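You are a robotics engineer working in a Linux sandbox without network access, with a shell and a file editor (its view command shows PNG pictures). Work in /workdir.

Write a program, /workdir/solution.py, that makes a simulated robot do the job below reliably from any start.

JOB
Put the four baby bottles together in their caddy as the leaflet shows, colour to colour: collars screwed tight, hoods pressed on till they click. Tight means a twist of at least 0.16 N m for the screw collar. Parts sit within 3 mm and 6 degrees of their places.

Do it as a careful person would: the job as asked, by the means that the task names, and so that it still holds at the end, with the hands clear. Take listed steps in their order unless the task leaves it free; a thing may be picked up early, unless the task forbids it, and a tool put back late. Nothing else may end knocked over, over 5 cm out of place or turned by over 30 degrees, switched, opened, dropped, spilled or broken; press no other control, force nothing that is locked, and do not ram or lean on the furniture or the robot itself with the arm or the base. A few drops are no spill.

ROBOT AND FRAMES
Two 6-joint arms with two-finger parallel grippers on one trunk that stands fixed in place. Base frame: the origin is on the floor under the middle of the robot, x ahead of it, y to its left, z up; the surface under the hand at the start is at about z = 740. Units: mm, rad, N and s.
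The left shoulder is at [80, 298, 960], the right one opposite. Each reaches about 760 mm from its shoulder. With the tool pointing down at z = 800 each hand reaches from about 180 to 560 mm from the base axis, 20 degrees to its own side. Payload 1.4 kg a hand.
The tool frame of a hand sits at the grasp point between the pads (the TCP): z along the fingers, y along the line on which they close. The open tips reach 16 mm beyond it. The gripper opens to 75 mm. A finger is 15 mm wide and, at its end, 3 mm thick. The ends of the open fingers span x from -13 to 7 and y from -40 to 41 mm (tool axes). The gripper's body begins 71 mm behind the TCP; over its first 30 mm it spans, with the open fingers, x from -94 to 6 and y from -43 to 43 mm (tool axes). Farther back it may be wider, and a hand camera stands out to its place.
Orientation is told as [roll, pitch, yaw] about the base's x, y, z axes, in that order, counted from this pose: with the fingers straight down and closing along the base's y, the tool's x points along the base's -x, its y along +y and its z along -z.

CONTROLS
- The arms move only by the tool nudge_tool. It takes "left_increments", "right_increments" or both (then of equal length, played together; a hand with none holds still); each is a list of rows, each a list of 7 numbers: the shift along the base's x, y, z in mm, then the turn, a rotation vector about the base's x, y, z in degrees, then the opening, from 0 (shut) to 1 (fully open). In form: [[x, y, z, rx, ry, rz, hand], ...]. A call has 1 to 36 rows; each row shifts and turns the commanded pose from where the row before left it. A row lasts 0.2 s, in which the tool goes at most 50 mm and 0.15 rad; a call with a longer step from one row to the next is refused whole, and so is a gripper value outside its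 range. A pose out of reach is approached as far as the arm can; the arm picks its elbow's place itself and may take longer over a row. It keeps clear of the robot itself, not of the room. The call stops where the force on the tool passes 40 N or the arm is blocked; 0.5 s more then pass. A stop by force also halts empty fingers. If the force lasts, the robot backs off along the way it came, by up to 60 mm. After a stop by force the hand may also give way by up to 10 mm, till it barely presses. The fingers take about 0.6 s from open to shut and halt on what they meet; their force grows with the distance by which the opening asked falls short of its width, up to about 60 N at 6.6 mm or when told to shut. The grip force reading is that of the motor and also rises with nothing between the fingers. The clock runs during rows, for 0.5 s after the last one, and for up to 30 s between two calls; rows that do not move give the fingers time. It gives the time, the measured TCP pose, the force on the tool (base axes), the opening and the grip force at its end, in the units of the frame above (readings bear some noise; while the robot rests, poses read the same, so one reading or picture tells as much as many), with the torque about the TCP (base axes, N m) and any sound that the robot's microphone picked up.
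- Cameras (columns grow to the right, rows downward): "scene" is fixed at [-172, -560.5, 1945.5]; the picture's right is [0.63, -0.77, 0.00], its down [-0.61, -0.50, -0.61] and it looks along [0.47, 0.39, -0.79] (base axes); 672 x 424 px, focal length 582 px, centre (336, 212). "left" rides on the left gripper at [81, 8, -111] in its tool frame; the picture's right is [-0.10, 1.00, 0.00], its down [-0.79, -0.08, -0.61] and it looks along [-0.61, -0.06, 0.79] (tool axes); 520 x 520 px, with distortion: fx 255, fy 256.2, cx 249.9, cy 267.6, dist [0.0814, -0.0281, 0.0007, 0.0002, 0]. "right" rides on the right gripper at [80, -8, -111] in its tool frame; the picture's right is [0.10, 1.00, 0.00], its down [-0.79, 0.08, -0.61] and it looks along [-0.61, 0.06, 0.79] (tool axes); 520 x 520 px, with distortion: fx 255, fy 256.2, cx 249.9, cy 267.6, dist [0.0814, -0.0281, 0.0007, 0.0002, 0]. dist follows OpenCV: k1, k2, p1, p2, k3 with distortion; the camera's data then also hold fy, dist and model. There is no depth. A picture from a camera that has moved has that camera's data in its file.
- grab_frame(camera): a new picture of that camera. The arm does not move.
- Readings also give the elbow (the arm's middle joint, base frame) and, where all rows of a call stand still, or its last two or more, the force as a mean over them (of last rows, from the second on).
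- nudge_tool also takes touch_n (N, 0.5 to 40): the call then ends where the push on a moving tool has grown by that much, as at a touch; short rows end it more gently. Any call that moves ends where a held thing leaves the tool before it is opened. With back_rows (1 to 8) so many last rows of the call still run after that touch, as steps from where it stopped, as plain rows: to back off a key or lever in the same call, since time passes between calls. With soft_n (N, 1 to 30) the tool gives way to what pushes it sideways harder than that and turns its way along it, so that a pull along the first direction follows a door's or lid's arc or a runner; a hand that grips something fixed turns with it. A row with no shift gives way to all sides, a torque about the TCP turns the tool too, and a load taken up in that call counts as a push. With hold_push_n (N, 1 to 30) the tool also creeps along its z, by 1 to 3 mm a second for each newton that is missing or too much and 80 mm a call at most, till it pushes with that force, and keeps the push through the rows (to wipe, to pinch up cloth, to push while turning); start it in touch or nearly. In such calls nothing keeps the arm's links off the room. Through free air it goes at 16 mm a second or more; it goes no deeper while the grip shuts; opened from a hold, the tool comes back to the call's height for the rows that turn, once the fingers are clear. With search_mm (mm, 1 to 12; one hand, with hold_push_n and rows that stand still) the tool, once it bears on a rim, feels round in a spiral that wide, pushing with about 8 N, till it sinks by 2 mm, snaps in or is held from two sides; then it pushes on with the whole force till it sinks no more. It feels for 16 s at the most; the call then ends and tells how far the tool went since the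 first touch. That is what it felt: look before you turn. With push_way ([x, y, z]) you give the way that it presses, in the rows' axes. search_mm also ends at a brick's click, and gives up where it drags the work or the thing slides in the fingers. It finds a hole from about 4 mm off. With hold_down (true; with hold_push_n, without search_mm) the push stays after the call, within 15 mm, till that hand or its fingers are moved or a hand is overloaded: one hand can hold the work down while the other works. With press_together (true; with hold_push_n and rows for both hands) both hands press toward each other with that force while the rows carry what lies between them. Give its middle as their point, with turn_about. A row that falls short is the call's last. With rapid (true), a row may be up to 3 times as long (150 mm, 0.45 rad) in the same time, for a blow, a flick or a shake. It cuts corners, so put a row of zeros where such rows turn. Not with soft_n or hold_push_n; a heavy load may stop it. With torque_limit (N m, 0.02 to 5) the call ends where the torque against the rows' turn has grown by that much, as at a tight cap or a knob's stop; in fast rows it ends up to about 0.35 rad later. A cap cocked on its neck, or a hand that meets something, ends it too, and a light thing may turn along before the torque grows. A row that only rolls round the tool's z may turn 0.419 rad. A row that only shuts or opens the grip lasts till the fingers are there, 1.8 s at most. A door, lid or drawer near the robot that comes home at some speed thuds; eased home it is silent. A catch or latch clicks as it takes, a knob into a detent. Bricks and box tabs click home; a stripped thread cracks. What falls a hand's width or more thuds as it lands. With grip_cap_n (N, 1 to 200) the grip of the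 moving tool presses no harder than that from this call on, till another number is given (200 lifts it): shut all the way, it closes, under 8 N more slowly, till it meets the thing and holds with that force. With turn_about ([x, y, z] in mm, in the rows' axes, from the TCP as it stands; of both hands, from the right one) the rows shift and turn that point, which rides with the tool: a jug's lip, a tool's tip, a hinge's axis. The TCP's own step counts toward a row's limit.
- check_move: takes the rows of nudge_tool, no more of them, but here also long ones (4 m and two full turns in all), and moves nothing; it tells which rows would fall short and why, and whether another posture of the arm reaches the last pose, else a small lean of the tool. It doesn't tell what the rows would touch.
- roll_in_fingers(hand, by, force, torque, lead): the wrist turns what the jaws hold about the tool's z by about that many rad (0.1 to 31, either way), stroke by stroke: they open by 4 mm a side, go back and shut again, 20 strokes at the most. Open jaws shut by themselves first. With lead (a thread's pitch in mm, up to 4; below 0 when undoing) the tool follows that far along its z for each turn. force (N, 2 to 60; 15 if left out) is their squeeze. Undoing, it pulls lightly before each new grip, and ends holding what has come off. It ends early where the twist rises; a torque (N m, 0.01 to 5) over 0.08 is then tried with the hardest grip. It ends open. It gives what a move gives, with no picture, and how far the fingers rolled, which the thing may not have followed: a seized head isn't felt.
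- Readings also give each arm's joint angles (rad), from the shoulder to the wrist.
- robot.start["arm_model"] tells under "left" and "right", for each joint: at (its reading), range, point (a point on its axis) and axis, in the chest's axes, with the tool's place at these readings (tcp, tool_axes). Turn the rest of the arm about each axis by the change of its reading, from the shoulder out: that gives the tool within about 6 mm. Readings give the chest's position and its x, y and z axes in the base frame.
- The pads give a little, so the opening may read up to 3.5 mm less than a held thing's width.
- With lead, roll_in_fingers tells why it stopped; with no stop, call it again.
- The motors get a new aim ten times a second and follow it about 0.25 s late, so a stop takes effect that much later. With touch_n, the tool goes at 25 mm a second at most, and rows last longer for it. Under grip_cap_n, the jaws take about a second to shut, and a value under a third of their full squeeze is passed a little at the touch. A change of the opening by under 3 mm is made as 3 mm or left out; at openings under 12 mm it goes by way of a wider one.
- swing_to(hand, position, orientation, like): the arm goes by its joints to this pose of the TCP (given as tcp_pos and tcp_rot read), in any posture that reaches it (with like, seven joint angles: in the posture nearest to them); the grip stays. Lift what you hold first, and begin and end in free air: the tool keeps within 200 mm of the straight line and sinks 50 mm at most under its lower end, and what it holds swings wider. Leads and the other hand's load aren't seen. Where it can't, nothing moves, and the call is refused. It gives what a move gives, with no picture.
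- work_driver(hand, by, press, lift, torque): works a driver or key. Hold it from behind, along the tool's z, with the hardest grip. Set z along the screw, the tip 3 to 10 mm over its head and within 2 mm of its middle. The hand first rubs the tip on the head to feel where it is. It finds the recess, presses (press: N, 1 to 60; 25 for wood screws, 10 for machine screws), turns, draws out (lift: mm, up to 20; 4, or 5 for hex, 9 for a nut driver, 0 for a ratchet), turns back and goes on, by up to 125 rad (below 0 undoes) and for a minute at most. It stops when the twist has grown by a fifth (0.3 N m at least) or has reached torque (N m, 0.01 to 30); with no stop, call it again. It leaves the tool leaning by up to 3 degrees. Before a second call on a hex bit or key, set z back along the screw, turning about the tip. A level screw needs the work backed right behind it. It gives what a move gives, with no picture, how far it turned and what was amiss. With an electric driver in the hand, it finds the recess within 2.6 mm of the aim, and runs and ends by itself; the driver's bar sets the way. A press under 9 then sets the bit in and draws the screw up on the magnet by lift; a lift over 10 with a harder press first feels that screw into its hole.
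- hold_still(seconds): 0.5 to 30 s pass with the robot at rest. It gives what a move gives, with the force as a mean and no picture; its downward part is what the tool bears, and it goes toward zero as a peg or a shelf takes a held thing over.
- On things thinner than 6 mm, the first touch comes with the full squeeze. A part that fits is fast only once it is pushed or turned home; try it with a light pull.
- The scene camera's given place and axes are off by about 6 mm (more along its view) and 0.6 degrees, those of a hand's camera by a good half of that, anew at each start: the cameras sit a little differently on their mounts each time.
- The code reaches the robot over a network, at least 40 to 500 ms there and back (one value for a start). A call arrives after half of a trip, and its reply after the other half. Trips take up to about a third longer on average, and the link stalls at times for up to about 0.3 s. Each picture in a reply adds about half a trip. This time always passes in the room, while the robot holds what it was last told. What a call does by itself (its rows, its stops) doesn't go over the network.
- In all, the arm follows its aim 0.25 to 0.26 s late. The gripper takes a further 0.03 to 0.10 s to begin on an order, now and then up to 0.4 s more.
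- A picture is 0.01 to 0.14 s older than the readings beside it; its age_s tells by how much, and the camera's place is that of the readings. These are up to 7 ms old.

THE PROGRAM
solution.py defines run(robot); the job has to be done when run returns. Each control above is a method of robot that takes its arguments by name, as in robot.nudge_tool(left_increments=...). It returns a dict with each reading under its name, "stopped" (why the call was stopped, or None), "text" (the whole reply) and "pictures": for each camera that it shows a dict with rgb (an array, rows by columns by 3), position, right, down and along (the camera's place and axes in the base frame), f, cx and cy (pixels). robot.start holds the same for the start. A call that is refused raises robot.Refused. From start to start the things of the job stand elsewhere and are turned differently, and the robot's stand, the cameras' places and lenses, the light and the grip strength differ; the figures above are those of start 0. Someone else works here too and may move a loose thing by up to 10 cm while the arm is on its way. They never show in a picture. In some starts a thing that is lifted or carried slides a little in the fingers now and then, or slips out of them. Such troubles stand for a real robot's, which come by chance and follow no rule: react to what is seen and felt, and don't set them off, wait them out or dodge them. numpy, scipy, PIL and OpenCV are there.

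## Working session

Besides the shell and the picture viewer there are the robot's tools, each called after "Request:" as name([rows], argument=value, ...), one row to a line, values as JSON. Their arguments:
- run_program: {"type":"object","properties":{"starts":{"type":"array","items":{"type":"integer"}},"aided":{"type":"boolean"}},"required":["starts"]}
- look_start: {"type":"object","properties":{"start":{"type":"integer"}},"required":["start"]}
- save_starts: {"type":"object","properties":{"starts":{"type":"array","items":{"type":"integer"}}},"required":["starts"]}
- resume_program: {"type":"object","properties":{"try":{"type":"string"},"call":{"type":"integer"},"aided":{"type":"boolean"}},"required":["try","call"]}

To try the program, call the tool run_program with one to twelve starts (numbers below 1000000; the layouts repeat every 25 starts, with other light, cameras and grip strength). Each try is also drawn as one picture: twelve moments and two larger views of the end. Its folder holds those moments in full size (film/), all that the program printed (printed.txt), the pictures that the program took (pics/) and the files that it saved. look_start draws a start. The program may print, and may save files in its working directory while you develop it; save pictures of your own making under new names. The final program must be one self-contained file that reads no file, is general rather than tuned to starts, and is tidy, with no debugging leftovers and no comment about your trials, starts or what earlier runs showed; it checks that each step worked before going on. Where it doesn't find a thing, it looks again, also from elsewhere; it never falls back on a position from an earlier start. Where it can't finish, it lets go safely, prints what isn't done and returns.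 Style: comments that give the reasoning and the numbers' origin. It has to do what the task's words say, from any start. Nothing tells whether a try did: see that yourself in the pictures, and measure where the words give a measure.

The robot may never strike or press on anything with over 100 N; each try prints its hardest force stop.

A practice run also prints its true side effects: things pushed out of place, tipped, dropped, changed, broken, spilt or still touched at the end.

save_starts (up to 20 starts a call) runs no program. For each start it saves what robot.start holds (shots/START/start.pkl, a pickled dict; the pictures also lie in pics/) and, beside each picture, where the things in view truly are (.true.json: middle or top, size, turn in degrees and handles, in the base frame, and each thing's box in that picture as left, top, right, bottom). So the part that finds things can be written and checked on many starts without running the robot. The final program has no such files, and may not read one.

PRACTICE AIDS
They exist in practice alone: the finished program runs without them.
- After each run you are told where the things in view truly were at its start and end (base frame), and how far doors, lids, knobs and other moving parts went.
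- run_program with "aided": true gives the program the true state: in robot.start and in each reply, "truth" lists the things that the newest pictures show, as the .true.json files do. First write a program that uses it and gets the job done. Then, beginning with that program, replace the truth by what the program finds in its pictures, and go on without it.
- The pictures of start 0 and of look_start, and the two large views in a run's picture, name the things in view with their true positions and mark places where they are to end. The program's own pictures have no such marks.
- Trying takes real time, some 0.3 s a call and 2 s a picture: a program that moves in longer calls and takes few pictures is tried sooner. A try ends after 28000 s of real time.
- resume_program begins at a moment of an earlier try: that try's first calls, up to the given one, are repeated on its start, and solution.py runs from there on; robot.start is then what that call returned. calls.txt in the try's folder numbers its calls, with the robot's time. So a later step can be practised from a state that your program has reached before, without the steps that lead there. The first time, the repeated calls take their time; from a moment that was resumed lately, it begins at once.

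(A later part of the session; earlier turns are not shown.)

```bash
cd /workdir && cat src/3_map.py | sed -n 1,504p
```

```text
# --------------------------------------------------------------------------- the map

def skew(v):
    return np.array([[0, -v[2], v[1]], [v[2], 0, -v[0]], [-v[1], v[0], 0]])


def carried(arm):
    """How a point at this arm from a body's origin moves when the body shifts and turns."""
    return np.block([[np.eye(3), -skew(arm)], [np.zeros((3, 3)), np.eye(3)]])


def both(rotation):
    return np.kron(np.eye(2), rotation)


def spread(sideways, height, tilt, yaw=None):
    return np.diag(np.square([sideways, sideways, height, tilt, tilt, tilt if yaw is None else yaw]))


class Body:
    """A loose part, a cup, or a bottle with all that has been put on it."""

    def __init__(self, kind, colour, position, axis, askew=False):
        self.kind, self.colour, self.position, self.axis = kind, colour, position, axis
        self.askew = askew                          # it lies in none of its usual ways
        self.layers = [(kind, colour, 0.0)]
        self.placed = kind == "cup"                 # a cup, or a bottle in one
        self.slot = None                            # its rows in the filter
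        self.seen = self.missed = self.last = 0
        self.turned = 0                             # degrees, of a collar on its thread

    @property
    def upright(self):
        return self.axis[2] > .9

    @property
    def tipped(self):
        """Whether it has fallen over.  A vent lies about anyway."""
        return self.kind != "vent" and self.axis[2] < .7

    @property
    def span(self):
        """An upright vent's tube is inside the rack or a bottle."""
        return (-4.0, np.inf) if self.kind == "vent" and self.upright else WHOLE

    def in_view(self, camera):
        return (self.position - camera[:3, 3]) @ camera[:3, :3], self.axis @ camera[:3, :3]

    def solids(self, camera):
        return solids_of(self.layers, *self.in_view(camera), self.span)

    def points(self, place=None):
        """Points over its surface, where it is or at another position and axis."""
        return np.vstack([rings.reshape(-1, 3) for rings in rings_of(self.layers, *place or (self.position, self.axis), 12)])

    def exposed(self, view, camera):
        """The share of the part that lies in the picture, and neither behind the fingers nor behind the rack."""
        points = self.points(self.in_view(camera))
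        return np.mean(view.shows(view.project(points)) & (points[:, 2] > 20) & ~view.behind_rack(points))

    def underside(self):
        """Points along its lowest line."""
        profile = PROFILES["clear" if self.kind == "bottle" and self.axis[2] < -.1 else self.kind]
        return self.position + profile @ np.array([unit(self.axis[2] * self.axis - UP), self.axis])

    def lowest(self):
        return self.underside()[:, 2].min() - TABLE

    def rest_spread(self, sideways):
        if self.askew:
            return spread(sideways, sideways / 3, .02 + sideways / 100)
        if self.kind == "vent":                     # it may lean on something, or hang askew
            return spread(sideways, 2, .04) if self.upright else spread(sideways, 2, .06, sideways / 40)
        return spread(sideways, .4, .004) if self.upright else spread(sideways, 1.5, .04, sideways / 40)


class Map:
    """A Kalman filter over the errors of both arms' readings and the poses of all parts."""

    # An arm's unknowns, with how large they come: joint offsets; sag of joints 2 to 5 under
    # the hand's weight; play of joints 4 to 6; scale errors; a part of each joint's error
    # that changes from posture to posture; shift and turn of the shoulder; of the tool.
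    ARM = np.array([.006, .012, .012, .04, .02, .05, .012, .012, .03, .015, .005, .005, .005] + [.008] * 6
                   + [.0015, .002, .002, .003, .003, .003] + [5, 5, 4, .012, .015, .005] + [1.5] * 3 + [.008] * 3)
    PASSING = slice(19, 25)
    ROOM = 48                                       # bodies; the job has 24
    GATE = 30.0                                     # chi-square of 5 unknowns; passed once in 60000

    def __init__(self, mounts):
        self.mounts, self.looks = mounts, 0
        self.cups = {}                              # by colour, once the caddy is found
        self.table = np.zeros(CELLS, bool)          # where the table is sure to be
        self.caddy_missed = 0                       # pictures in a row that should have shown a cup and did not
        size = len(self.ARM)
        self.slots = {side: slice(i * size, (i + 1) * size) for i, side in enumerate(SIDE)}
        self.errors = {side: np.zeros(size) for side in SIDE}
        self.restart()

    def restart(self):
        """Forget the parts, and keep the arms' errors as a first guess only."""
        self.bodies, self.posture = [], {}
        self.covariance = np.diag(np.r_[self.ARM, self.ARM, np.zeros(6 * self.ROOM)] ** 2)

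    # ---- the arms

    @staticmethod
    def joint_terms(side, q):
        tool, axes, points = chain(side, q)
        lever = (axes * cross(UP, apply(tool, np.array([[-44.0, 0, -110]])) - points)).sum(1)  # the hand's weight
        return np.hstack([np.eye(6), np.diag(lever / 300)[:, 1:5], np.diag(np.tanh(lever / 15))[:, 3:],
                          np.diag(q - (0, .5, 1.5, 1, 1.57, 0)), np.eye(6)])

    @staticmethod
    def ends(side, x):
        stand = turn(x[28:31])
        return pose(stand, SHOULDER[side] + x[25:28] - stand @ SHOULDER[side]), pose(turn(x[34:37]), x[31:34])

    def tool(self, side, q, x=None):
        """Where the tool truly is when the joints read q; only roughly for many postures at once."""
        x = self.errors[side] if x is None else x
        stand, tip = self.ends(side, x)
        error = self.joint_terms(side, q) @ x[:25] if q.ndim == 1 else self.rough_error(x)
        return stand @ chain(side, q + error)[0] @ tip

    @staticmethod
    def rough_error(x):
        return x[:6] + np.r_[0, x[6:8], 0, 0, 0]

    def joints(self, side, poses):
        """The readings at which the tool truly has this pose; only roughly for many poses at once."""
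        x = self.errors[side]
        stand, tip = self.ends(side, x)
        true = solve_chain(side, inverse(stand) @ poses @ inverse(tip))
        if true.ndim > 1 or np.isnan(true).any():
            return true - self.rough_error(x)
        q = true
        for _ in range(3):
            q = true - self.joint_terms(side, q) @ x[:25]
        return q

    def camera(self, side, q, x=None):
        """The camera's pose, and how it moves with the arm's unknowns."""
        tool = self.tool(side, q, x)
        camera = tool @ self.mounts[side]
        eye = camera[:3, 3]
        return camera, np.hstack([levers(side, q, eye) @ self.joint_terms(side, q), carried(eye - SHOULDER[side]),
                                  carried(eye - tool[:3, 3]) @ both(tool[:3, :3])])

    # ---- the parts

    def add(self, body, covariance):
        used = [b.slot.start for b in self.bodies]
        free = [i for i in range(2 * len(self.ARM), len(self.covariance), 6) if i not in used]
        if not free:
            self.remove(min((b for b in self.bodies if not b.placed), key=lambda b: b.seen))
            return self.add(body, covariance)
        body.slot = slice(free[0], free[0] + 6)
        self.covariance[body.slot] = self.covariance[:, body.slot] = 0
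        self.covariance[body.slot, body.slot] = covariance
        self.bodies.append(body)
        return body

    def remove(self, body):
        if body in self.bodies:
            self.bodies.remove(body)

    def loosen(self, body, covariance):
        self.covariance[body.slot, body.slot] += covariance

    def attach(self, body, base, height, covariance):
        """Put a part so high on another's axis: what is learnt of the one then tells of the other."""
        body.position, body.axis, link = base.position + height * base.axis, base.axis, carried(height * base.axis)
        self.covariance[body.slot] = link @ self.covariance[base.slot]
        self.covariance[:, body.slot] = self.covariance[:, base.slot] @ link.T
        self.loosen(body, covariance)

    def move(self, bodies, motion, covariance):
        """Move parts over the table as one, with this doubt about the move of their middle."""
        rows, middle = np.zeros((len(self.covariance), 6)), np.mean([body.position for body in bodies], 0)
        for body in bodies:
            rows[body.slot] = carried(motion[:3, :3] @ (body.position - middle))
            body.position = apply(motion, body.position[None])[0]
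            self.loosen(body, spread(1.5, 0, 0))    # a bottle's play in its cup
        self.covariance += rows @ covariance @ rows.T

    def relative(self, side, camera, motion, body, position):
        """How the body's pose in the camera's axes depends on all unknowns."""
        rows = np.zeros((6, len(self.covariance)))
        rows[:, body.slot] = np.eye(6)
        rows[:, self.slots[side]] = -carried(position - camera[:3, 3]) @ motion
        return both(camera[:3, :3].T) @ rows

    def update(self, change, learnt):
        self.covariance -= learnt
        self.covariance = (self.covariance + self.covariance.T) / 2
        for side, slot in self.slots.items():
            self.errors[side] = self.errors[side] + change[slot]
        for body in self.bodies:
            body.position, body.axis = body.position + change[body.slot][:3], turn(change[body.slot][3:]) @ body.axis

    def lay(self, body):
        """A lying part touches the table (to 0.5 mm), unless it is 3.5 mm up on something or sticks out over the edge."""
        for _ in range(0 if body.upright else 2):
            points, row = body.underside(), np.zeros(len(self.covariance))
            over = self.table[cells_of(points)]
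            point = points[np.where(over, points[:, 2], np.inf).argmin()]
            if over.any() and abs(point[2] - TABLE) > .5 and point[2] < TABLE + 3.5 * over.all():
                row[body.slot] = carried(point - body.position)[2]
                shared = self.covariance @ row
                gain = shared / (row @ shared + .25)
                self.update(gain * (TABLE - point[2]), np.outer(gain, shared))

    def correct(self, side, q, sightings):
        """Fold in sightings (body: Sighting), and return those that disagree with the rest."""
        sightings, rejected = dict(sightings), {}
        change, rounds = np.zeros(len(self.covariance)), 0
        while sightings:
            camera, motion = self.camera(side, q, self.errors[side] + change[self.slots[side]])
            rows, values = [], []
            for body, sighting in sightings.items():
                position, axis = body.position + change[body.slot][:3], turn(change[body.slot][3:]) @ body.axis
                rows.append(sighting.rows @ self.relative(side, camera, motion, body, position))
                values.append(sighting.misfit((position - camera[:3, 3]) @ camera[:3, :3], axis @ camera[:3, :3]))
            rows = np.vstack(rows)
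            shared = self.covariance @ rows.T
            weight = inverse(rows @ shared + np.eye(len(rows)))
            pull = weight @ (np.concatenate(values) + rows @ change)
            change, rounds = shared @ pull, rounds + 1
            if rounds < 2:
                continue
            # Each sighting's chi-square against what all the others say.
            misfit = [pull[i:i + 5] @ np.linalg.solve(weight[i:i + 5, i:i + 5], pull[i:i + 5]) for i in range(0, len(rows), 5)]
            if max(misfit) < self.GATE:
                self.update(change, shared @ weight @ shared.T)
                for body in sightings:
                    body.seen, body.missed, body.last = body.seen + 1, 0, self.looks
                    self.lay(body)
                break
            worst = list(sightings)[int(np.argmax(misfit))]
            rejected[worst], rounds = sightings.pop(worst), 0
        return rejected

    def absorb(self, side, q, sightings):
        """Fold in sightings; a clear one that disagrees means that the part was moved."""
        moved = {body: s for body, s in self.correct(side, q, sightings).items() if s.support > .75 and s.count > 30}
        for body in moved:
            self.loosen(body, spread(4, 0, 0) if body.placed else body.rest_spread(25))
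        self.correct(side, q, moved)

    def observe(self, side, q, view, in_hand=(), astray=None):
        """Learn from one picture.  `in_hand` are the solids in the hand; parts of the kind `astray` may lie anyhow."""
        self.looks += 1
        # The passing part of the joints' errors is new after some 0.4 rad of travel.
        passing = np.arange(len(self.covariance))[self.slots[side]][self.PASSING]
        kept = np.exp(-norm(q - self.posture.get(side, q + 9)) / .4 - .03)
        self.covariance[passing] *= kept
        self.covariance[:, passing] *= kept
        self.covariance[passing, passing] += (1 - kept ** 2) * self.ARM[self.PASSING] ** 2
        self.errors[side][self.PASSING] *= kept
        self.posture[side] = q

        self.track(side, q, view, list(in_hand), astray)
        if self.discover(side, q, view, list(in_hand), astray) or astray:
            self.track(side, q, view, list(in_hand))
        self.tell_apart(side, q, view)
        self.tell_ends(side, q, view)
        self.forget(side, q, view, list(in_hand))

    def ahead(self, view, camera):
        """The bodies that may show in the picture, with their solids."""
        found = {}
        for body in self.bodies:
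            solids = body.solids(camera)
            pixels = view.project(np.array([s.middle for s in solids]))
            if min(s.middle[2] for s in solids) > 30 and ((pixels > -50) & (pixels < (570, ROWS + 30))).all(1).any():
                found[body] = solids
        return found

    def track(self, side, q, view, in_hand, astray=None):
        camera, motion = self.camera(side, q)
        ahead, sightings = self.ahead(view, camera), {}
        for body in ahead:
            position, axis = body.in_view(camera)
            if body.last == self.looks or norm(position) > 620:
                continue
            rows = self.relative(side, camera, motion, body, body.position)
            covariance = 4 * rows @ self.covariance @ rows.T + spread(2, 2, .02)
            reach = 3 + 1.5 * np.sqrt(covariance[0, 0] + covariance[1, 1]) * view.focal[0] / norm(position)
            others = in_hand + [s for other, solids in ahead.items() if other is not body for s in solids]
            sighting = sight(view, body.layers, position, axis, others, covariance, reach, body.span)
            if sighting and (body.placed or body.kind != astray or body.seen > 4 or sighting.support > .8):
                if len(body.layers) > 2:            # the parts of a stack have a millimetre of play
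                    sighting.blur(.4, .012)
                sightings[body] = sighting
        self.absorb(side, q, sightings)

    def discover(self, side, q, view, in_hand, astray):
        """Look for parts in the colours that the known parts do not account for."""
        camera, motion = self.camera(side, q)
        known = in_hand + [s for body, solids in self.ahead(view, camera).items()
                           if body.last == self.looks or body.placed and (self.cups or body.seen > 3) for s in solids]
        taken = view.blank()
        for solid in known:
            solid.paint(view, taken)
        taken = grow(taken, 2) | view.on_rack()
        own = self.slots[side]
        doubt = np.sqrt(np.diag(motion @ self.covariance[own, own] @ motion.T)[3:5].max())
        sightings = {}
        for colour in KINDS:
            count, labels, stats, _ = cv2.connectedComponentsWithStats(view.masks[colour] & (1 - (taken | view.hidden)))
            for label in np.flatnonzero(stats[1:, cv2.CC_STAT_AREA] >= 90) + 1:
                blob = Blob(view, camera, colour, (labels == label).astype(np.uint8), 1 - taken)
                body, sighting = blob.recognise(known, doubt, astray, self.expected(astray, colour))
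                if not body or body.kind == "cup" and self.cups:
                    continue
                near = [b for b in self.bodies if (b.kind, b.colour) == (body.kind, colour) and b.last < self.looks
                        and b not in sightings and norm(b.position - body.position) < 30 + 800 * doubt]
                same = [b for b in near if b is body or b.axis @ body.axis > .8 and not (b.askew or body.askew)]
                if same:
                    body = min(same, key=lambda b: norm(b.position - body.position))
                else:
                    for other in near if body.kind == astray else ():
                        if not other.placed:
                            self.remove(other)
                    self.add(body, body.rest_spread(40) + spread(0, 2, .02) * (body.lowest() > 20))
                sightings[body] = sighting
        self.absorb(side, q, sightings)
        for body in sightings:
            if body.last < self.looks and body.seen < 2 and not (body.placed and body.seen):
                self.remove(body)                   # what the map guessed of it does not hold
        return any(body.last == self.looks for body in sightings)

    def expected(self, kind, colour):
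        """Where a part of this kind is likeliest: where it was last known, or on a seat, level or cocked."""
        if kind not in KINDS[colour]:
            return []
        bases = [b for b in self.bodies if b.placed and (b.kind == "cup") == (kind == "bottle")
                 and all(layer[0] != kind for layer in b.layers)]
        return ([b for b in self.bodies if (b.kind, b.colour) == (kind, colour) and not b.placed and b.last < self.looks]
                + [Body(kind, colour, base.position + SEATS[kind].height * UP, axis, axis is not UP)
                   for base in bases for axis in AXES[:8]])

    def tell_apart(self, side, q, view):
        """Where one thing was taken for two parts, keep the one that covers more of its colour and less wood."""
        camera, _ = self.camera(side, q)
        for a, b in combinations([body for body in self.bodies if body.upright and not body.placed], 2):
            if a.colour != b.colour or norm(a.position - b.position) > 30:
                continue
            if a.kind == b.kind:
                self.remove(min(a, b, key=lambda body: (body.last, body.seen)))
            elif min(a.exposed(view, camera), b.exposed(view, camera)) > .8:
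                shapes = np.array([body.solids(camera)[0].template(view) for body in (a, b)], int)
                fits = (shapes * (view.masks[a.colour].astype(int) - view.wood)).sum((1, 2))
                if np.ptp(fits) > max(100, .15 * fits.max()):
                    self.remove((a, b)[fits.argmin()])

    def tell_ends(self, side, q, view):
        """A fallen bottle's sleeve looks alike from both ends.  But its milky neck hides the wood."""
        camera, _ = self.camera(side, q)
        for body in [b for b in self.bodies if b.kind == "bottle" and b.tipped and b.last == self.looks]:
            other, shares = Body("bottle", body.colour, body.position + PROFILES["bottle"][-1, 1] * body.axis, -body.axis), []
            for sleeve, neck in body.solids(camera), other.solids(camera):
                shape = neck.template(view)
                sleeve.paint(view, shape, 0)
                shares.append([(shape & mask).sum() / (shape.sum() + 50) for mask in (view.wood, view.pale)])
            if shares[0][0] > .5 and shares[1][1] > .5:
                body.position, body.axis = other.position, other.axis
                self.loosen(body, body.rest_spread(3))

    def forget(self, side, q, view, in_hand):
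        """Drop parts whose place is in plain sight and empty, or taken by a like part."""
        camera, _ = self.camera(side, q)
        ahead, cups_missed = self.ahead(view, camera), 0
        for body, solids in ahead.items():
            if body.last == self.looks or body.turned or norm(solids[0].middle) > 520:
                continue
            if not body.placed and any(b.last == self.looks and b.colour == body.colour and not b.placed
                                       and norm(more[0].middle - solids[0].middle) < 1.5 * RADIUS[body.kind]
                                       and (body.askew or b.askew) for b, more in ahead.items()):
                self.remove(body)
                continue
            shape = solids[0].template(view)
            for other in in_hand + [s for b, more in ahead.items() if b is not body for s in more]:
                if norm(other.middle) < norm(solids[0].middle) + 15 and norm(other.middle - solids[0].middle) > 20:
                    other.paint(view, shape, 0)
            area = int(shape.sum())
            if area < 120 or body.exposed(view, camera) < .7:
                continue
            coloured = (shape & view.masks[body.colour]).sum() / area
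            if body in self.cups.values():
                cups_missed += coloured < .8
            elif coloured < .25:                    # bare wood in its place counts double
                body.missed += 1 + ((shape & view.wood & (1 - view.masks["tan"])).sum() > .6 * area)
                if body.missed > min(body.seen, 3):
                    self.remove(body)
        if any(cup.last == self.looks for cup in self.cups.values()):
            self.caddy_missed = 0
        else:
            self.caddy_missed += cups_missed > 0


# 90 directions, some 21 degrees apart, and the upright.
AXES = [UP] + [np.array([np.sqrt(1 - z * z) * np.cos(2.4 * i), np.sqrt(1 - z * z) * np.sin(2.4 * i), z])
               for i, z in enumerate(np.linspace(.975, -1, 90))]


def middle_of(mask):
    moments = cv2.moments(mask, True)
    return np.array([moments["m10"], moments["m01"]]) / max(moments["m00"], 1), moments["m00"]


class Blob:
    """A patch of colour that no known part accounts for.  `free` are the pixels that nothing known covers."""

    def __init__(self, view, camera, colour, mask, free):
        self.view, self.camera, self.colour, self.mask, self.free = view, camera, colour, mask, free
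        self.eye = camera[:3, 3]
        self.centre, self.area = middle_of(mask)

    def ray(self, pixels):
        return unit(self.view.rays(pixels)) @ self.camera[:3, :3].T

    def on_level(self, pixels, height):
        rays = self.ray(pixels)
        return self.eye + rays * ((height - self.eye[2]) / np.minimum(rays[..., 2:], -.05))

    def shape(self, body):
        return body.solids(self.camera)[0].template(self.view) & self.free

    def overlap(self, shape):
        return cv2.countNonZero(shape & self.mask) / cv2.countNonZero(shape | self.mask)

    def resting(self, kind):
        """Guesses, as (overlap, body), of a part that lies on the table in one of its usual ways."""
        for tilt, height in RESTS[kind]:
            offset = (-15 if tilt else 4) if kind == "vent" else PROFILES[kind][1:-1, 1].mean()
            level = TABLE + height + offset * np.cos(np.radians(tilt))
            spot = self.on_level(self.centre, level)
            if (spot[:2] < WORK_AREA[0]).any() or (spot[:2] > WORK_AREA[1]).any() or norm(spot - self.eye) > 600:
                continue
            axes = [UP]
            if tilt:                                # along the blob, or any way round if the tube is hidden
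                flat = self.on_level(np.argwhere(self.mask)[::3, ::-1], level)[:, :2]
                way = np.r_[np.linalg.eigh(np.cov(flat.T))[1][:, 1], 0]
                whole = cv2.countNonZero(grow(self.mask, 4) & (1 - self.free)) == 0
                axes = about(2, np.arange(0, 16, 8 if whole else 1) * np.pi / 8) @ (
                    np.cos(np.radians(tilt)) * UP + np.sin(np.radians(tilt)) * way)
            for axis in axes:
                body = Body(kind, self.colour, spot - offset * axis, axis)
                for _ in range(3):                  # slide it till its pixels' middle is the blob's
                    shape = self.shape(body)
                    centre, area = middle_of(shape)
                    if not .4 < area / self.area < 2.5:
                        break
                    body.position = body.position + spot - self.on_level(centre, level)
                else:
                    yield self.overlap(shape), body

    def tumbled(self, kind):
        """Guesses of a part that lies in any way, as far off as the blob's size says."""
        offset, ray = 0 if kind == "vent" else PROFILES[kind][1:-1, 1].mean(), self.ray(self.centre)
        start = 1.4 * RADIUS[kind] * self.view.focal[0] / np.sqrt(self.area)
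        if self.area < 300 or self.eye[2] + start * ray[2] < TABLE - 120:      # too small, or a drawing
            return
        for axis in AXES:
            middle, body = self.eye + start * ray, Body(kind, self.colour, None, axis, True)
            for _ in range(4):
                body.position = middle - offset * axis
                shape = self.shape(body)
                centre, area = middle_of(shape)
                if area < .1 * self.area:
                    break
                own = self.ray(centre)
                middle = self.eye + (unit(middle - self.eye) + ray - own) * norm(middle - self.eye) * np.sqrt(area / self.area)
            else:
                highest = 125 if kind == "vent" or axis[2] > .5 else 20     # the rest do not stay up there tipped over
                if -12 < body.lowest() < highest and body.position[0] > WORK_AREA[0, 0] - 40:
                    yield self.overlap(shape), body

    def recognise(self, others, doubt, astray, expected):
        """The part that best explains the blob, and its sighting.  `doubt` (rad) is that of the camera's tilt."""
        def likeliest(guesses, count):
            return [body for overlap, body in sorted(guesses, key=lambda guess: -guess[0])[:count] if overlap > .45]

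        def score(body):
            covariance = body.rest_spread(20 if body.askew else 8) + spread(0, 1.5 + 300 * doubt, .02 + doubt)
            into = both(self.camera[:3, :3].T)
            sighting = sight(self.view, body.layers, *body.in_view(self.camera), others, into @ covariance @ into.T, 6, body.span)
            if not sighting or sighting.support < .65 or sighting.count < 22:
                return 0, None, None
            shape = solids_of(body.layers, sighting.position, sighting.axis, body.span)[0].template(self.view)
            fit = sighting.support * self.overlap(shape & self.free)
            if body.askew and not body.slot:        # a free pose fits many things, so it has to fit better, and whole
                body.position, body.axis = apply(self.camera, sighting.position[None])[0], self.camera[:3, :3] @ sighting.axis
                fit = (fit - .12) * (sighting.count > 35 and not (shape[[0, -1]].any() or shape[:, [0, -1]].any()))
            return fit, body, sighting

        guesses = [guess for kind in KINDS[self.colour] for guess in self.resting(kind)]
        offers = [(.5, None, None), *map(score, likeliest(guesses, 2))]
        offers += map(score, likeliest([(self.overlap(self.shape(body)), body) for body in expected], 2))
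        if astray in KINDS[self.colour] and max(offer[0] for offer in offers) < .8:
            offers += map(score, likeliest(self.tumbled(astray), 5))
        return max(offers, key=lambda offer: offer[0])[1:]
```

```bash
cd /workdir && cat wrap.py | sed -n 1,200p
```

```text
# =========================================================================== development only
import pickle, time, functools, os, sys, traceback
np.set_printoptions(precision=1, suppress=True, linewidth=200)
cv2.setNumThreads(1)
NM = {'baby bottle': 'bottle', 'vent tube': 'vent', 'teat': 'teat', 'screw collar': 'collar', 'bottle hood': 'hood'}
class Proxy:
    def __init__(s, robot, n=0):
        s.robot, s.n, s.start, s.Refused, s.clock, s.truth, s.wait = robot, n, robot.start, robot.Refused, robot.start['clock'], None, 0
        s.log = open('log.txt', 'w', buffering=1)
    def __getattr__(s, name):
        def call(**k):
            t = time.time()
            r = getattr(s.robot, name)(**k)
            s.wait += time.time() - t
            s.n += 1
            s.clock = r.get('clock', s.clock)
            if 'truth' in r and name == 'grab_frame': s.truth = r['truth']
            if name != 'grab_frame': s.last = r
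            extra = [l for l in r['text'].split('\n') if 'heard' in l or 'reach' in l]
            if r.get('stopped') or extra: L('  !!', r.get('stopped'), extra)
            return r
        return call
def L(*a):
    print(f'{P.n:4d} {P.clock:6.0f}', *a, file=P.log)
def truths(tr):
    out = []
    for t in tr or []:
        c = np.array(t['centre'], float); y = np.radians(t['yaw'])
        if 'caddy' in t['name']: out += [('cup', np.r_[c[:2] + (k - 1.5) * 82 * np.array([np.cos(y), np.sin(y)]), 740], 0) for k in range(4)]
        elif t['name'] in NM:
            k = NM[t['name']]; a = np.radians(t['tilt']); a = np.array([np.sin(a) * np.sin(y), -np.sin(a) * np.cos(y), np.cos(a)])
            out.append((k, c + a * {'vent': 32.3, 'bottle': -50, 'teat': -20, 'collar': -9, 'hood': -24}[k], t['tilt']))
    return out
def tr(kind, pos):
    c = [t for t in truths(P.truth) if t[0] == kind]
    if not c: return ''
    t = min(c, key=lambda t: norm(t[1] - pos))
    return f'true-est {t[1] - pos} tilt {t[2]}' if norm(t[1] - pos) < 120 else ''
def B(b): return f'{b.colour} {b.kind} {b.position} t{np.degrees(np.arccos(b.axis[2].clip(-1, 1))):.0f} s{b.seen}{"a" * int(b.askew)}'
def hook(cls, name, before=None, after=None):
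    f = getattr(cls, name)
    @functools.wraps(f)
    def g(s, *a, **k):
        if before: before(s, *a, **k)
        r = f(s, *a, **k)
        if after: after(s, r, *a, **k)
        return r
    setattr(cls, name, g)
FOCUS = []
def after_look(s, view, arm, astray=None):
    w = s.world; n = sum(b.last == w.looks for b in w.bodies); t = f'  look {arm.side[0]} n{n}'
    if arm.load:
        l = arm.load; l.position, l.axis = l.inside; p = apply(arm.tool, l.position[None])[0]
        for b in FOCUS:
            if b in w.bodies:
                cam, mo = w.camera(arm.side, arm.q); R_ = w.relative(arm.side, cam, mo, b, p)[:3]; R_ = cam[:3, :3] @ R_; t += f' sig {np.sqrt(np.diag(R_ @ w.covariance @ R_.T))}'
        t += f' load {"ok" if l.ok else "UNSEEN"} in {l.position} a{np.degrees(np.arctan2(l.axis[0], -l.axis[2])):.1f} w{arm.width} at {p} {tr(l.body.kind, p)} {" ".join(DBG[-2:])}'
    for b in FOCUS:
        t += f' | {"+" if s.sees(b) else "-" if b in w.bodies else "X"}{B(b)} {tr(b.kind, b.position)}'
    L(t)
    f = 1.5; im = cv2.resize(np.clip(view.image * 1.2, 0, 255).astype(np.uint8)[:, :, ::-1], None, fx=f, fy=f, interpolation=cv2.INTER_CUBIC)
    cam = w.camera(arm.side, arm.q)[0]; A = {b: S for b, S in w.ahead(view, cam).items()}
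    if arm.load: A[arm.load] = solids_of(arm.load.body.layers, *arm.load.in_view(w.mounts[arm.side]))
    al = [x for S in A.values() for x in S]
    for b, S in A.items():
        for x in S:
            if x.colour and x.middle[2] < 330:
                for p in view.project(open_outline(view, x, al)[0])[::2]:
                    cv2.circle(im, tuple(((p + .5) * f).astype(int)), 1, (255, 255, 255) if (b.ok if b is arm.load else b.last == w.looks) else (0, 0, 255), -1)
    cv2.putText(im, str(P.n), (5, 20), 0, .7, (0, 255, 255), 2)
    cv2.imwrite(f'v{P.n:04d}.jpg', im, [cv2.IMWRITE_JPEG_QUALITY, 80])
    QLOG.write(repr((P.n, arm.side, arm.q.tolist(), arm.width)) + '\n')
def focus(*b): FOCUS[:] = [x for x in b if x]
def save(s, name):
    rob = s.robot; s.robot = None
    for a in s.arms.values(): a.robot = None
    lenses = s.lenses; s.lenses = {}
    import copy, gzip
    for k, v in lenses.items():
        v = s.lenses[k] = copy.copy(v); v.masks = v.soft = v.pale = v.wood = None; v.image = np.zeros(v.image.shape[:2] + (0,))
    pts = s.ground.points; s.ground.points = None
    class Pk(pickle.Pickler):
        def persistent_id(_, o):
            if isinstance(o, type) and globals().get(o.__name__) is o and o.__name__ != 'Rotation': return o.__name__
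            if isinstance(o, Grip):
                for k, v in GRIPS.items():
                    if o in v: return (k, v.index(o))
                for k, v in RIGHTING.items():
                    if o in v: return (k, -1)
    try:
        with gzip.open(name, 'wb', 1) as f: Pk(f).dump(plain(s))
    except Exception as e: L('save failed', e)
    s.robot, s.lenses, s.ground.points = rob, lenses, pts
    for a in s.arms.values(): a.robot = rob
def plain(s):
    # objects -> nested dicts, so that no class has to be importable
    memo = {}
    def go(o):
        if isinstance(o, (Job, Map, Ground, Arm, Body, View, Load)):
            if id(o) not in memo:
                memo[id(o)] = d = {'__c': type(o).__name__}; d.update({k: go(v) for k, v in vars(o).items()})
            return memo[id(o)]
        if isinstance(o, dict): return {k: go(v) for k, v in o.items()}
        if isinstance(o, list): return [go(v) for v in o]
        return o
    return go(s)
def restore(name, robot=None):
    import gzip
    class Up(pickle.Unpickler):
        def persistent_load(_, k): return GRIPS[k[0]][k[1]] if k[1] >= 0 else RIGHTING[k[0]][0]
    memo = {}
    def go(o):
        if isinstance(o, dict) and '__c' in o:
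            if id(o) not in memo:
                c = globals()[o['__c']]; memo[id(o)] = x = c.__new__(c)
                if c is Body: x.__init__(o['kind'], o['colour'], o['position'], o['axis'])
                if c is Job and robot: x.__init__(robot)
                vars(x).update({k: go(v) for k, v in o.items() if k != '__c'})
            return memo[id(o)]
        if isinstance(o, dict): return {k: go(v) for k, v in o.items()}
        if isinstance(o, list): return [go(v) for v in o]
        return o
    s = go(Up(gzip.open(name)).load()); s.robot = robot; s.ground.points = Ground().points
    for a in s.arms.values(): a.robot = robot; a.snapped = vars(s).setdefault("snapped", set()); vars(a).setdefault("handled", None)
    vars(s.ground).setdefault('rack', np.eye(4))
    if 'board' not in vars(s.ground): s.ground.outline_things(); s.rack_home = s.ground.rack; s.rack_lost = False
    vars(s.ground).setdefault("rack", np.eye(4)); vars(s.world).setdefault("table", widened(s.ground.table, -20))
    s.world.cups = s.cups; vars(s).setdefault('nearer', 0); vars(s).setdefault('slides', 1); vars(s.world).setdefault('caddy_missed', 0); vars(s).setdefault('caddy_ready', False)
    for c, b in vars(s).pop('stacks', {}).items(): s.world.remove(s.cups[c]); s.cups[c] = b; b.layers.append(('cup', c, -8.0))
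    return s
def ck(s, *a):
    save(s, f'ck{P.n:04d}.pk'); L('==', *a, f'real {time.time() - T0:.0f} wait {P.wait:.0f}')
DBG = []
def install():
    hook(Load, 'fitted', after=lambda s, r, *a: DBG.append(f'{r[0].support:.2f}/{r[0].count}' if r[0] else '-'))
    hook(Load, 'check', after=lambda s, r, *a: setattr(s, 'ok', r))
    hook(Bench, 'look', after=after_look)
    hook(Bench, 'approach', lambda s, arm, body, tool, back: (focus(body), L(' approach', arm.side, B(body), 'q', (100 * s.world.joints(arm.side, tool)).round())))
    hook(Bench, 'carry', lambda s, b, so, ta: setattr(P, 'target', ta))
    hook(Bench, 'take', lambda s, b, so, o: L(' take grip', so.options[o][0].grip.height, 'lean', np.degrees(so.options[o][0].grip.leans[so.options[o][1]]).round(), 'open', round(so.options[o][0].opening), 'cost', so.cost[o].round(1), P.target.cost[o].round(1), 'seat' if P.target.base else 'RELAY', P.target.position, P.target.axis), lambda s, r, *a: focus())
    hook(Bench, 'lower', lambda s, arm, st, tool: (focus(st.base), L(' put q', (100 * s.world.joints(arm.side, tool)).round(), st.position, st.axis)), lambda s, r, *a: r or L(' SLID'))
    hook(Bench, 'stand_up', lambda s, b: L(' STAND_UP', B(b)))
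    hook(Map, 'add', after=lambda s, r, b, c: b.seen and FOCUS.append(b))
    hook(Arm, 'shut', after=lambda s, r, f: L('  shut', s.width, P.last[s.side + '_gripper_force']))
    hook(Arm, 'settle', lambda s, *a, **k: setattr(P, 'n0', P.n), lambda s, r, goal, *a, **k: P.n > P.n0 + 2 and L('  settle', P.n - P.n0, 'off', s.tool[:3, 3] - goal[:3, 3]))
    hook(Arm, 'line', after=lambda s, r, *a, **k: s.load and FOCUS and L('  line', apply(s.tool, s.load.inside[0][None])[0] - (FOCUS[0].position + SEATS[s.load.body.kind][0] * UP), 'w', s.width))
    hook(Job, 'twist', after=lambda s, r, arm, collar, st, **k: L('  twist', r, k, B(collar), tr('collar', collar.position)))
    hook(Arm, 'follow', after=lambda s, r, path, press=0, **k: np.any(press) and L('  press', np.max(press), len(path), 'F', P.last[s.side + '_force'], 'M', P.last[s.side + '_moment'], 'tcp', s.tool[:3, 3], 'w', s.width))
    hook(Bench, 'search', lambda s, *a, **k: (focus(), L(' search')))
    hook(Bench, 'inspect', lambda s, p, *a: L(' inspect', p))
    hook(Bench, 'find_caddy', lambda s: (focus(*list(s.cups.values())[::3]), L(' find_caddy')), lambda s, r: L(' caddy', s.caddy()[:2, 3], np.degrees(turn_of(s.caddy()[:3, :3])[2]).round(), 'home', np.array(gap(s.caddy(), s.home)) * (1, 57.3)))
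    hook(Job, 'slide_caddy', lambda s, g: L(' slide_caddy', g[:2, 3], np.degrees(turn_of(g[:3, :3])[2]).round()))
    hook(Job, 'move_rack', lambda s, g: (focus(), L(' move_rack from', s.ground.rack[:2, 3], np.degrees(turn_of(s.ground.rack[:3, :3])[2]).round(), 'to', g[:2, 3], np.degrees(turn_of(g[:3, :3])[2]).round())))
    hook(Bench, 'find_rack', lambda s: L(' reckoned', s.ground.rack[:2, 3], np.degrees(turn_of(s.ground.rack[:3, :3])[2]).round()), lambda s, r: L(' rack', s.ground.rack[:2, 3], np.degrees(turn_of(s.ground.rack[:3, :3])[2]).round()))
    hook(Job, 'return_caddy', lambda s: ck(s, 'return_caddy'))
    hook(Job, 'shift_caddy', after=lambda s, r, b: r and L(' SHIFTED_CADDY', B(b)))
    hook(Arm, 'haul', after=lambda s, r, g: L('  haul off', s.tool[:3, 3] - g[:3, 3], 'lag', s.world.tool(s.side, s.aim)[:3, 3] - s.tool[:3, 3]))
    hook(Job, 'drag', lambda s, b: L(' drag', B(b)))
    hook(Job, 'make_room', lambda s, b, *a: L(' make_room', B(b)))
    hook(Bench, 'set_aside', lambda s, b, *a: L(' set_aside', B(b)))
    hook(Job, 'fit', lambda s, kind: ck(s, 'fit', kind))
    hook(Job, 'bring_caddy', lambda s: L('== caddy', s.caddy()[:2, 3], [round(min(norm((c.position - x)[:2]) for x in SHOULDER.values())) for c in s.cups.values()]))
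    hook(Job, 'find_all', lambda s: ck(s, 'find_all', len(s.world.bodies)), lambda s, r: L('found', {k: len(s.loose(k)) for k in STEPS}, len(s.world.bodies)))
    hook(Job, 'seated', after=lambda s, r, b, c, *a: L(' seated', r, b.position - s.cups[c].position, B(b)))
    hook(Job, 'stroke', after=lambda s, r, *a: L(' stroke', r.side, 'lean', np.degrees(BAND.leans[r.lean]).round(), 'deg', 4 * len(r.spins) - 4, 'N', r.press))
    ALOG = open('a.txt', 'w', buffering=1)
    hook(Arm, 'play', after=lambda s, r, aims, **k: ALOG.write(repr((P.n, s.side, len(aims), s.aim.round(5).tolist(), s.q.tolist(), s.sag.round(5).tolist(), bool(s.pushed.any()), bool(r), np.round(aims[-2] if len(aims) > 1 else aims[-1], 5).tolist())) + '\n'))
    hook(Trouble, '__init__', lambda s, *a: L('TROUBLE', *a))
plain_run = run
def run(robot):
    global P, T0, QLOG
    T0 = time.time(); QLOG = open('q.txt', 'w', buffering=1)
    pick = None
    if RESUME and robot.start['clock'] > 1:
        def off(f):
            j = restore(f)
            return sum(norm(a.q - np.delete(np.array(robot.start[k + '_joint angles']), 2)) for k, a in j.arms.items())
        pick = min(('/workdir/runs/%s/ck%04d.pk' % (r.split(':')[0], int(r.split(':')[1])) for r in RESUME.split(',')), key=off)
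    P = Proxy(robot, int(pick[-7:-3]) if pick else 0); install()
    if pick:
        job = restore(pick, P); Job.survey = lambda s: None; Job.__init__ = lambda s, *a: vars(s).update(vars(job))
        if job.cups: Job.find_all = lambda s: True
    if UNTIL:
        f = Job.fit
        def fit(s, kind):
            if kind == UNTIL: raise KeyboardInterrupt
            return f(s, kind)
        Job.fit = fit
    try: plain_run(P)
    except KeyboardInterrupt: pass
    except Exception: traceback.print_exc(file=P.log); print(traceback.format_exc()[-600:])
    L('END'); print('END calls', P.n, 'clock', round(P.clock), 'real', round(time.time() - T0), 'wait', round(P.wait))
```

```bash
cd /workdir && ls -d runs/* 2>/dev/null | tail -3; cat lg; ls | head -60
```

```text
runs/064_start29
runs/064_start31
runs/064_start43
#!/bin/bash
# lg RUN [from] [to] [pattern]
awk -v a=${2:-0} -v b=${3:-99999} '($1+0>=a && $1+0<=b) || $1!~/^[0-9]+$/' /workdir/runs/$1/log.txt | grep -E "${4:-.}" | sed -E 's/ +/ /g; s/\[ /[/g; s/ \]/]/g; s/true-est/T/g' | cut -c1-${W:-230}
__pycache__
build.py
carries.py
crop.py
dev.py
devmain.py
e1.py
ed.py
inhand.py
kin.py
last.sh
lay.py
lg
loads.py
main.py
memwatch.sh
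mont.py
pics
prof.pkl
py
rp.py
runs
shots
slides.py
solution.py
src
src053
src056
src062
src064
start0
tmp
vis.py
wrap.py
```

```bash
cd /workdir && for r in $(ls runs | grep -E '^0(5[3-9]|6)'); do W=150 ./lg $r 0 99999 'seated False.*(collar|hood)' | sed "s/^/$r /" ; done | awk '{k=$1" "$9" "$10; if(c[k]++<3) print}' | head -70
```

```text
061_start24 1253 2790 seated False [2.5 1. 99.8] yellow hood [487.6 37.9 847.9] t4 s2
063_start35 1051 1996 seated False [0.3 -1.1 99.7] yellow hood [537.7 -56.2 847.6] t4 s2
063_start40 1115 2454 seated False [-0.5 1.3 101.8] pink hood [488.7 49.7 850.1] t3 s2
063_start43 1383 2993 seated False [-1.2 0.4 101.3] pink hood [498.7 121. 849.4] t3 s2
063_start47 1422 2844 seated False [-0.2 -0.5 99.6] purple hood [589.5 -212. 847.8] t3 s2
064_start26  776 1648 seated False [-0.9 0.7 95.1] yellow collar [529.2 33.6 842.9] t6 s2
064_start26  780 1655 seated False [-0.1 0.6 95.3] yellow collar [529.7 33.5 843.1] t6 s4
064_start29 1096 2080 seated False [-1.2 -0.5 102.] purple hood [478.5 -39.9 850.] t4 s2
064_start31  629 1460 seated False [-0.5 -0.3 95.4] purple collar [263.7 -92.1 844.] t3 s2
064_start43  530 1128 seated False [-0.4 -0.6 96.6] teal collar [496.1 201.4 844.2] t5 s2
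064_start43  774 1662 seated False [0.3 0.3 95.6] yellow collar [499.9 39.2 843.9] t4 s2
064_start43  792 1705 seated False [1.1 -0.1 94.9] yellow collar [500.7 38.8 843.1] t6 s2a
064_start43  796 1712 seated False [1. 0.1 94.5] yellow collar [500.6 39. 842.8] t6 s4a
```

```bash
cd /workdir && cat src/5_arm.py
```

```text
# --------------------------------------------------------------------------- moving an arm

# Measured by pressing on the table: each joint is a spring (N m per rad) that stays short of
# its aim by a band of friction (rad).  A call stops as blocked at 0.175 rad off the aim.
STIFFNESS = np.array([80.0, 80, 80, 10, 10, 10])
FRICTION = np.array([2.7, 7.5, 4.5, 4.0, 4.2, 4.0]) / 1000
MOST_BEND = .157
# An aim that rocks ever less leaves each joint in the middle of its band.  The first swing goes up.
ROCKING = np.outer([2.2, -1.9, 1.6, -1.3, 1, -.7, 0], FRICTION * (1, -1, 1, -1, 1, 1))
OPEN = 75.0


class Trouble(Exception):
    """A step did not work out; the job looks at what is there and plans anew."""


def bend(side, q, press):
    """How far past q the joints have to aim for the tool to press down with this force."""
    return -levers(side, q)[..., 2, :] / 1000 * press / STIFFNESS


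def most_press(side, q):
    with np.errstate(divide="ignore"):
        return ((MOST_BEND - FRICTION) / abs(bend(side, q, 1.0))).min(-1)


def margins(q):
    """How far each joint is from the end of its range; below 0 where there is no posture."""
    return np.nan_to_num(np.minimum(q - LOW, HIGH - q), nan=-1)


def between(start, goal, count):
    shares = np.arange(1, count + 1)[:, None] / count
    return pose(turn(shares * turn_of(goal[:3, :3] @ start[:3, :3].T)) @ start[:3, :3],
                start[:3, 3] + shares * (goal[:3, 3] - start[:3, 3]))


def gap(a, b):
    """The distance and the angle between poses."""
    return norm(a[..., :3, 3] - b[..., :3, 3]), norm(turn_of(a[..., :3, :3] @ np.swapaxes(b[..., :3, :3], -1, -2)))


class Arm:
    """One arm, moved in true coordinates as the map has them."""

    def __init__(self, robot, side, world, snapped):
        self.robot, self.side, self.world, self.snapped = robot, side, world, snapped
        self.handled = None                         # the kind and colour of the part that it went for last
        self.read(robot.start)
        self.aim, self.aim_known = self.q, False    # the posture that the motors are asked for
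        self.sag, self.pushed = np.zeros(6), np.zeros(6)
        self.opening, self.load, self.parked = OPEN, None, False
        self.back = None                            # the way out, while the fingers are round something

    def read(self, reply):
        self.q = np.delete(np.array(reply[self.side + "_joint angles"], float), 2)
        self.width = reply[self.side + "_grip_width"]
        self.listen(reply)

    def listen(self, reply):
        if any("heard" in line and "snap" in line for line in reply["text"].splitlines()):
            self.snapped.add(self.handled)

    @property
    def tool(self):
        return self.world.tool(self.side, self.q)

    def play(self, aims, **options):
        """Send the motors through these postures, one to a row.  Gives why it stopped, if it did."""
        aims = np.clip(aims, LOW + (.01, .01, .13, .01, .01, .01), HIGH - .01)
        steps = [self.aim]
        for aim in aims:                            # a row goes 50 mm and 0.15 rad at the most
            distance, angle = gap(*chain(self.side, np.array([steps[-1], aim]))[0])
            steps += list(np.linspace(steps[-1], aim, 2 + int(max(distance / 45, angle / .135)))[1:])
        tools = chain(self.side, np.array(steps))[0]
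        turns = turn_of(tools[1:, :3, :3] @ np.swapaxes(tools[:-1, :3, :3], 1, 2))
        rows = np.c_[np.diff(tools[:, :3, 3], axis=0), np.degrees(turns), np.full(len(turns), self.opening / OPEN)]
        self.parked = False
        for first in range(0, len(rows), 36):
            reply = self.robot.nudge_tool(**{self.side + "_increments": rows[first:first + 36].tolist()}, **options)
            self.read(reply)
            if reply["stopped"] or "out of reach" in reply["text"]:
                # The robot then aims at where the hand is, and no longer where the rows left it.
                self.aim, self.aim_known, self.pushed = self.q, False, np.zeros(6)
                return reply["stopped"] or "out of reach"
            self.aim = steps[min(first + 36, len(rows))]
        return None

    def follow(self, path, press=0.0, **options):
        """Make the joints read along a path, pressing down with `press` (a number, or one for each step)."""
        goal, slack, aims = self.q, self.aim - self.q - self.pushed, []
        for q, force in zip(path, np.broadcast_to(press, len(path))):
            moving = abs(q - goal) > .0016          # one step of the joints' encoders
            slack = np.where(moving, self.sag + FRICTION * np.sign(q - goal), slack)
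            goal, self.pushed = np.where(moving, q, goal), bend(self.side, q, force)
            aims.append(goal + slack + self.pushed)
        return self.play(aims, **options)

    def joints(self, tools):
        path = np.array([self.world.joints(self.side, tool) for tool in tools])
        if (margins(path) < (.01, .01, .12, .01, .01, .01)).any():
            raise Trouble("a place is out of reach")
        return path

    def must(self, stop):
        if stop:
            if self.load:
                self.load.bumps += 1
            raise Trouble(f"the {self.side} arm stopped: {stop}")

    def straight(self, goal, step):
        """The postures on a straight way to a pose, `step` mm to a row."""
        distance, angle = gap(self.tool, goal)
        return self.joints(between(self.tool, goal, 1 + int(max(distance / step, angle / .06))))

    def line(self, goal, step=10.0):
        self.must(self.follow(self.straight(goal, step)))

    def haul(self, goal):
        """Drag what is held to a pose.  Its friction bends the arm by 10 to 30 mm, so each leg aims ahead by as much."""
        way, path = unit(goal[:3, 3] - self.tool[:3, 3]), self.straight(goal, 4)
        for leg in np.array_split(path, 1 + len(path) // 3) + [path[-1:]] * 2:
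            torques = way @ levers(self.side, self.q)[:3] / 1000
            force = (self.aim - self.q - self.sag) @ torques / (torques / STIFFNESS @ torques)
            self.must(self.play(leg + self.sag + np.clip(force, 0, 10) * torques / STIFFNESS))

    def near(self, goal, sideways, height):
        error = self.tool[:3, 3] - goal[:3, 3]
        return norm(error[:2]) < sideways and abs(error[2]) < height and gap(self.tool, goal)[1] < .015

    def settle(self, goal, sideways=1.3, height=1.3, step=8.0):
        """Go to a pose through free air, and try again till the readings agree.  Each try scatters by 0.6 mm."""
        before = np.inf
        for _ in range(5):
            if self.near(goal, sideways, height):
                break
            path = self.straight(goal, step)
            self.must(self.play(np.vstack([path, path[-1] + ROCKING]) + self.sag))
            error = gap(self.tool, goal)[0]
            # In free air each try halves the error, and the shoulder stays within twice its friction.
            if error > max(7, .8 * before) and abs(self.aim - self.q)[:2].max() > 2 * FRICTION[1]:
                self.sag = np.zeros(6)
                self.relax()
                self.must("something is in the way")
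            before = error
            sag = self.sag + .5 * (path[-1] - self.q)
            self.sag = np.clip(sag, -.02, .02)
            if (sag != self.sag).any():             # more than any sag: the aim is not where it was thought to be
                self.aim, self.aim_known = self.aim - (sag - self.sag), False

    def leave(self):
        """Draw the fingers off what they are round, as far as the arm can."""
        back, self.back = self.back, None
        if back is None:
            return
        shifts = np.array([.05, .12, .22, .35, .5, .67, .84, 1])[:, None] * back + 2 * UP
        path = np.array([self.world.joints(self.side, tool) for tool in shifted(self.tool, shifts)])
        path = path[np.cumprod((margins(path) > (.01, .01, .18, .01, .01, .01)).all(1)) > 0]
        if len(path):
            self.follow(path)

    def relax(self):
        """Take the strain out of the arm, so that it does not jump when the fingers open."""
        self.pushed = np.zeros(6)
        self.play([self.q + self.sag])

    def open(self, width):
        self.opening = min(width, OPEN)
        self.play([self.aim])

    def shut(self, force):
        self.opening = 0.0
        self.play([self.aim], grip_cap_n=force)

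    def find_aim(self):
        """Rows are steps from the last aim, which is only roughly known at the start and after a stop."""
        tool = chain(self.side, self.q)[0]
        try:
            self.read(self.robot.swing_to(
                hand=self.side, position=tool[:3, 3].tolist(), like=np.insert(self.q, 2, 0).tolist(),
                orientation=Rotation.from_matrix(tool[:3, :3] @ DOWN).as_euler("xyz").tolist()))
        except self.robot.Refused:
            return
        self.aim, self.aim_known, self.sag = solve_chain(self.side, tool), True, np.zeros(6)

    def route(self, goal, room):
        """Postures from here to the goal: up, across and down, as low as the room allows."""
        load = self.load.body.points(self.load.inside) if self.load else np.zeros((0, 3))
        width = max(self.width, self.opening)
        points = np.vstack([hand_points(self.side, width)[0], load])
        ends = np.array([self.q, goal])
        lowest = apply(self.world.tool(self.side, ends), points)[..., 2].min(1) - TABLE
        best, best_lack = None, np.inf
        for level in (0, 70, 105, 135, 165, 195, 225, 255, 290):
            corners = [ends[0], *(raised(q, max(0, level - low)) for q, low in zip(ends, lowest)), ends[1]]
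            path = np.vstack([np.linspace(a, b, 2 + int(abs(b - a).max() / .015)) for a, b in zip(corners, corners[1:])])
            tools = self.world.tool(self.side, path)
            clear = room.clearance(self.side, path, width, load)
            distance, angle = gap(tools[1:], tools[:-1])
            way = np.r_[0, np.cumsum(np.maximum(distance, 290 * np.maximum(angle, abs(np.diff(path, axis=0)).max(1))))]
            # 25 mm from everything, but for the two ends, which may lie nearer to things.
            wanted = np.minimum.reduce([np.full(len(way), 25), clear[0] - 3 + way / 8, clear[-1] - 3 + (way[-1] - way) / 8])
            lack = (wanted - clear).max()
            if lack < best_lack - 2:
                best, best_lack = (path, way), lack
            if lack <= 0:
                break
        path, way = best
        marks = [0.0]                               # 34 mm to a row, easing in and out
        while marks[-1] < way[-1]:
            marks.append(marks[-1] + min(34, 10 + .6 * marks[-1], 5 + .4 * (way[-1] - marks[-1])))
        return np.stack([np.interp(marks[1:] or marks, way, column) for column in path.T], 1)

    def travel(self, goal, room):
        """Go through free air to a posture."""
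        self.must(self.follow(self.route(goal, room)))
        if not self.aim_known:
            self.find_aim()

    def park(self, room):
        """Wait high up at the arm's own side, out of the other's way."""
        if not self.parked:
            self.opening = OPEN
            self.travel(np.array([-.87, .05, 1.7, 1.25, np.pi / 2, 0]), room)
            self.parked = True
```

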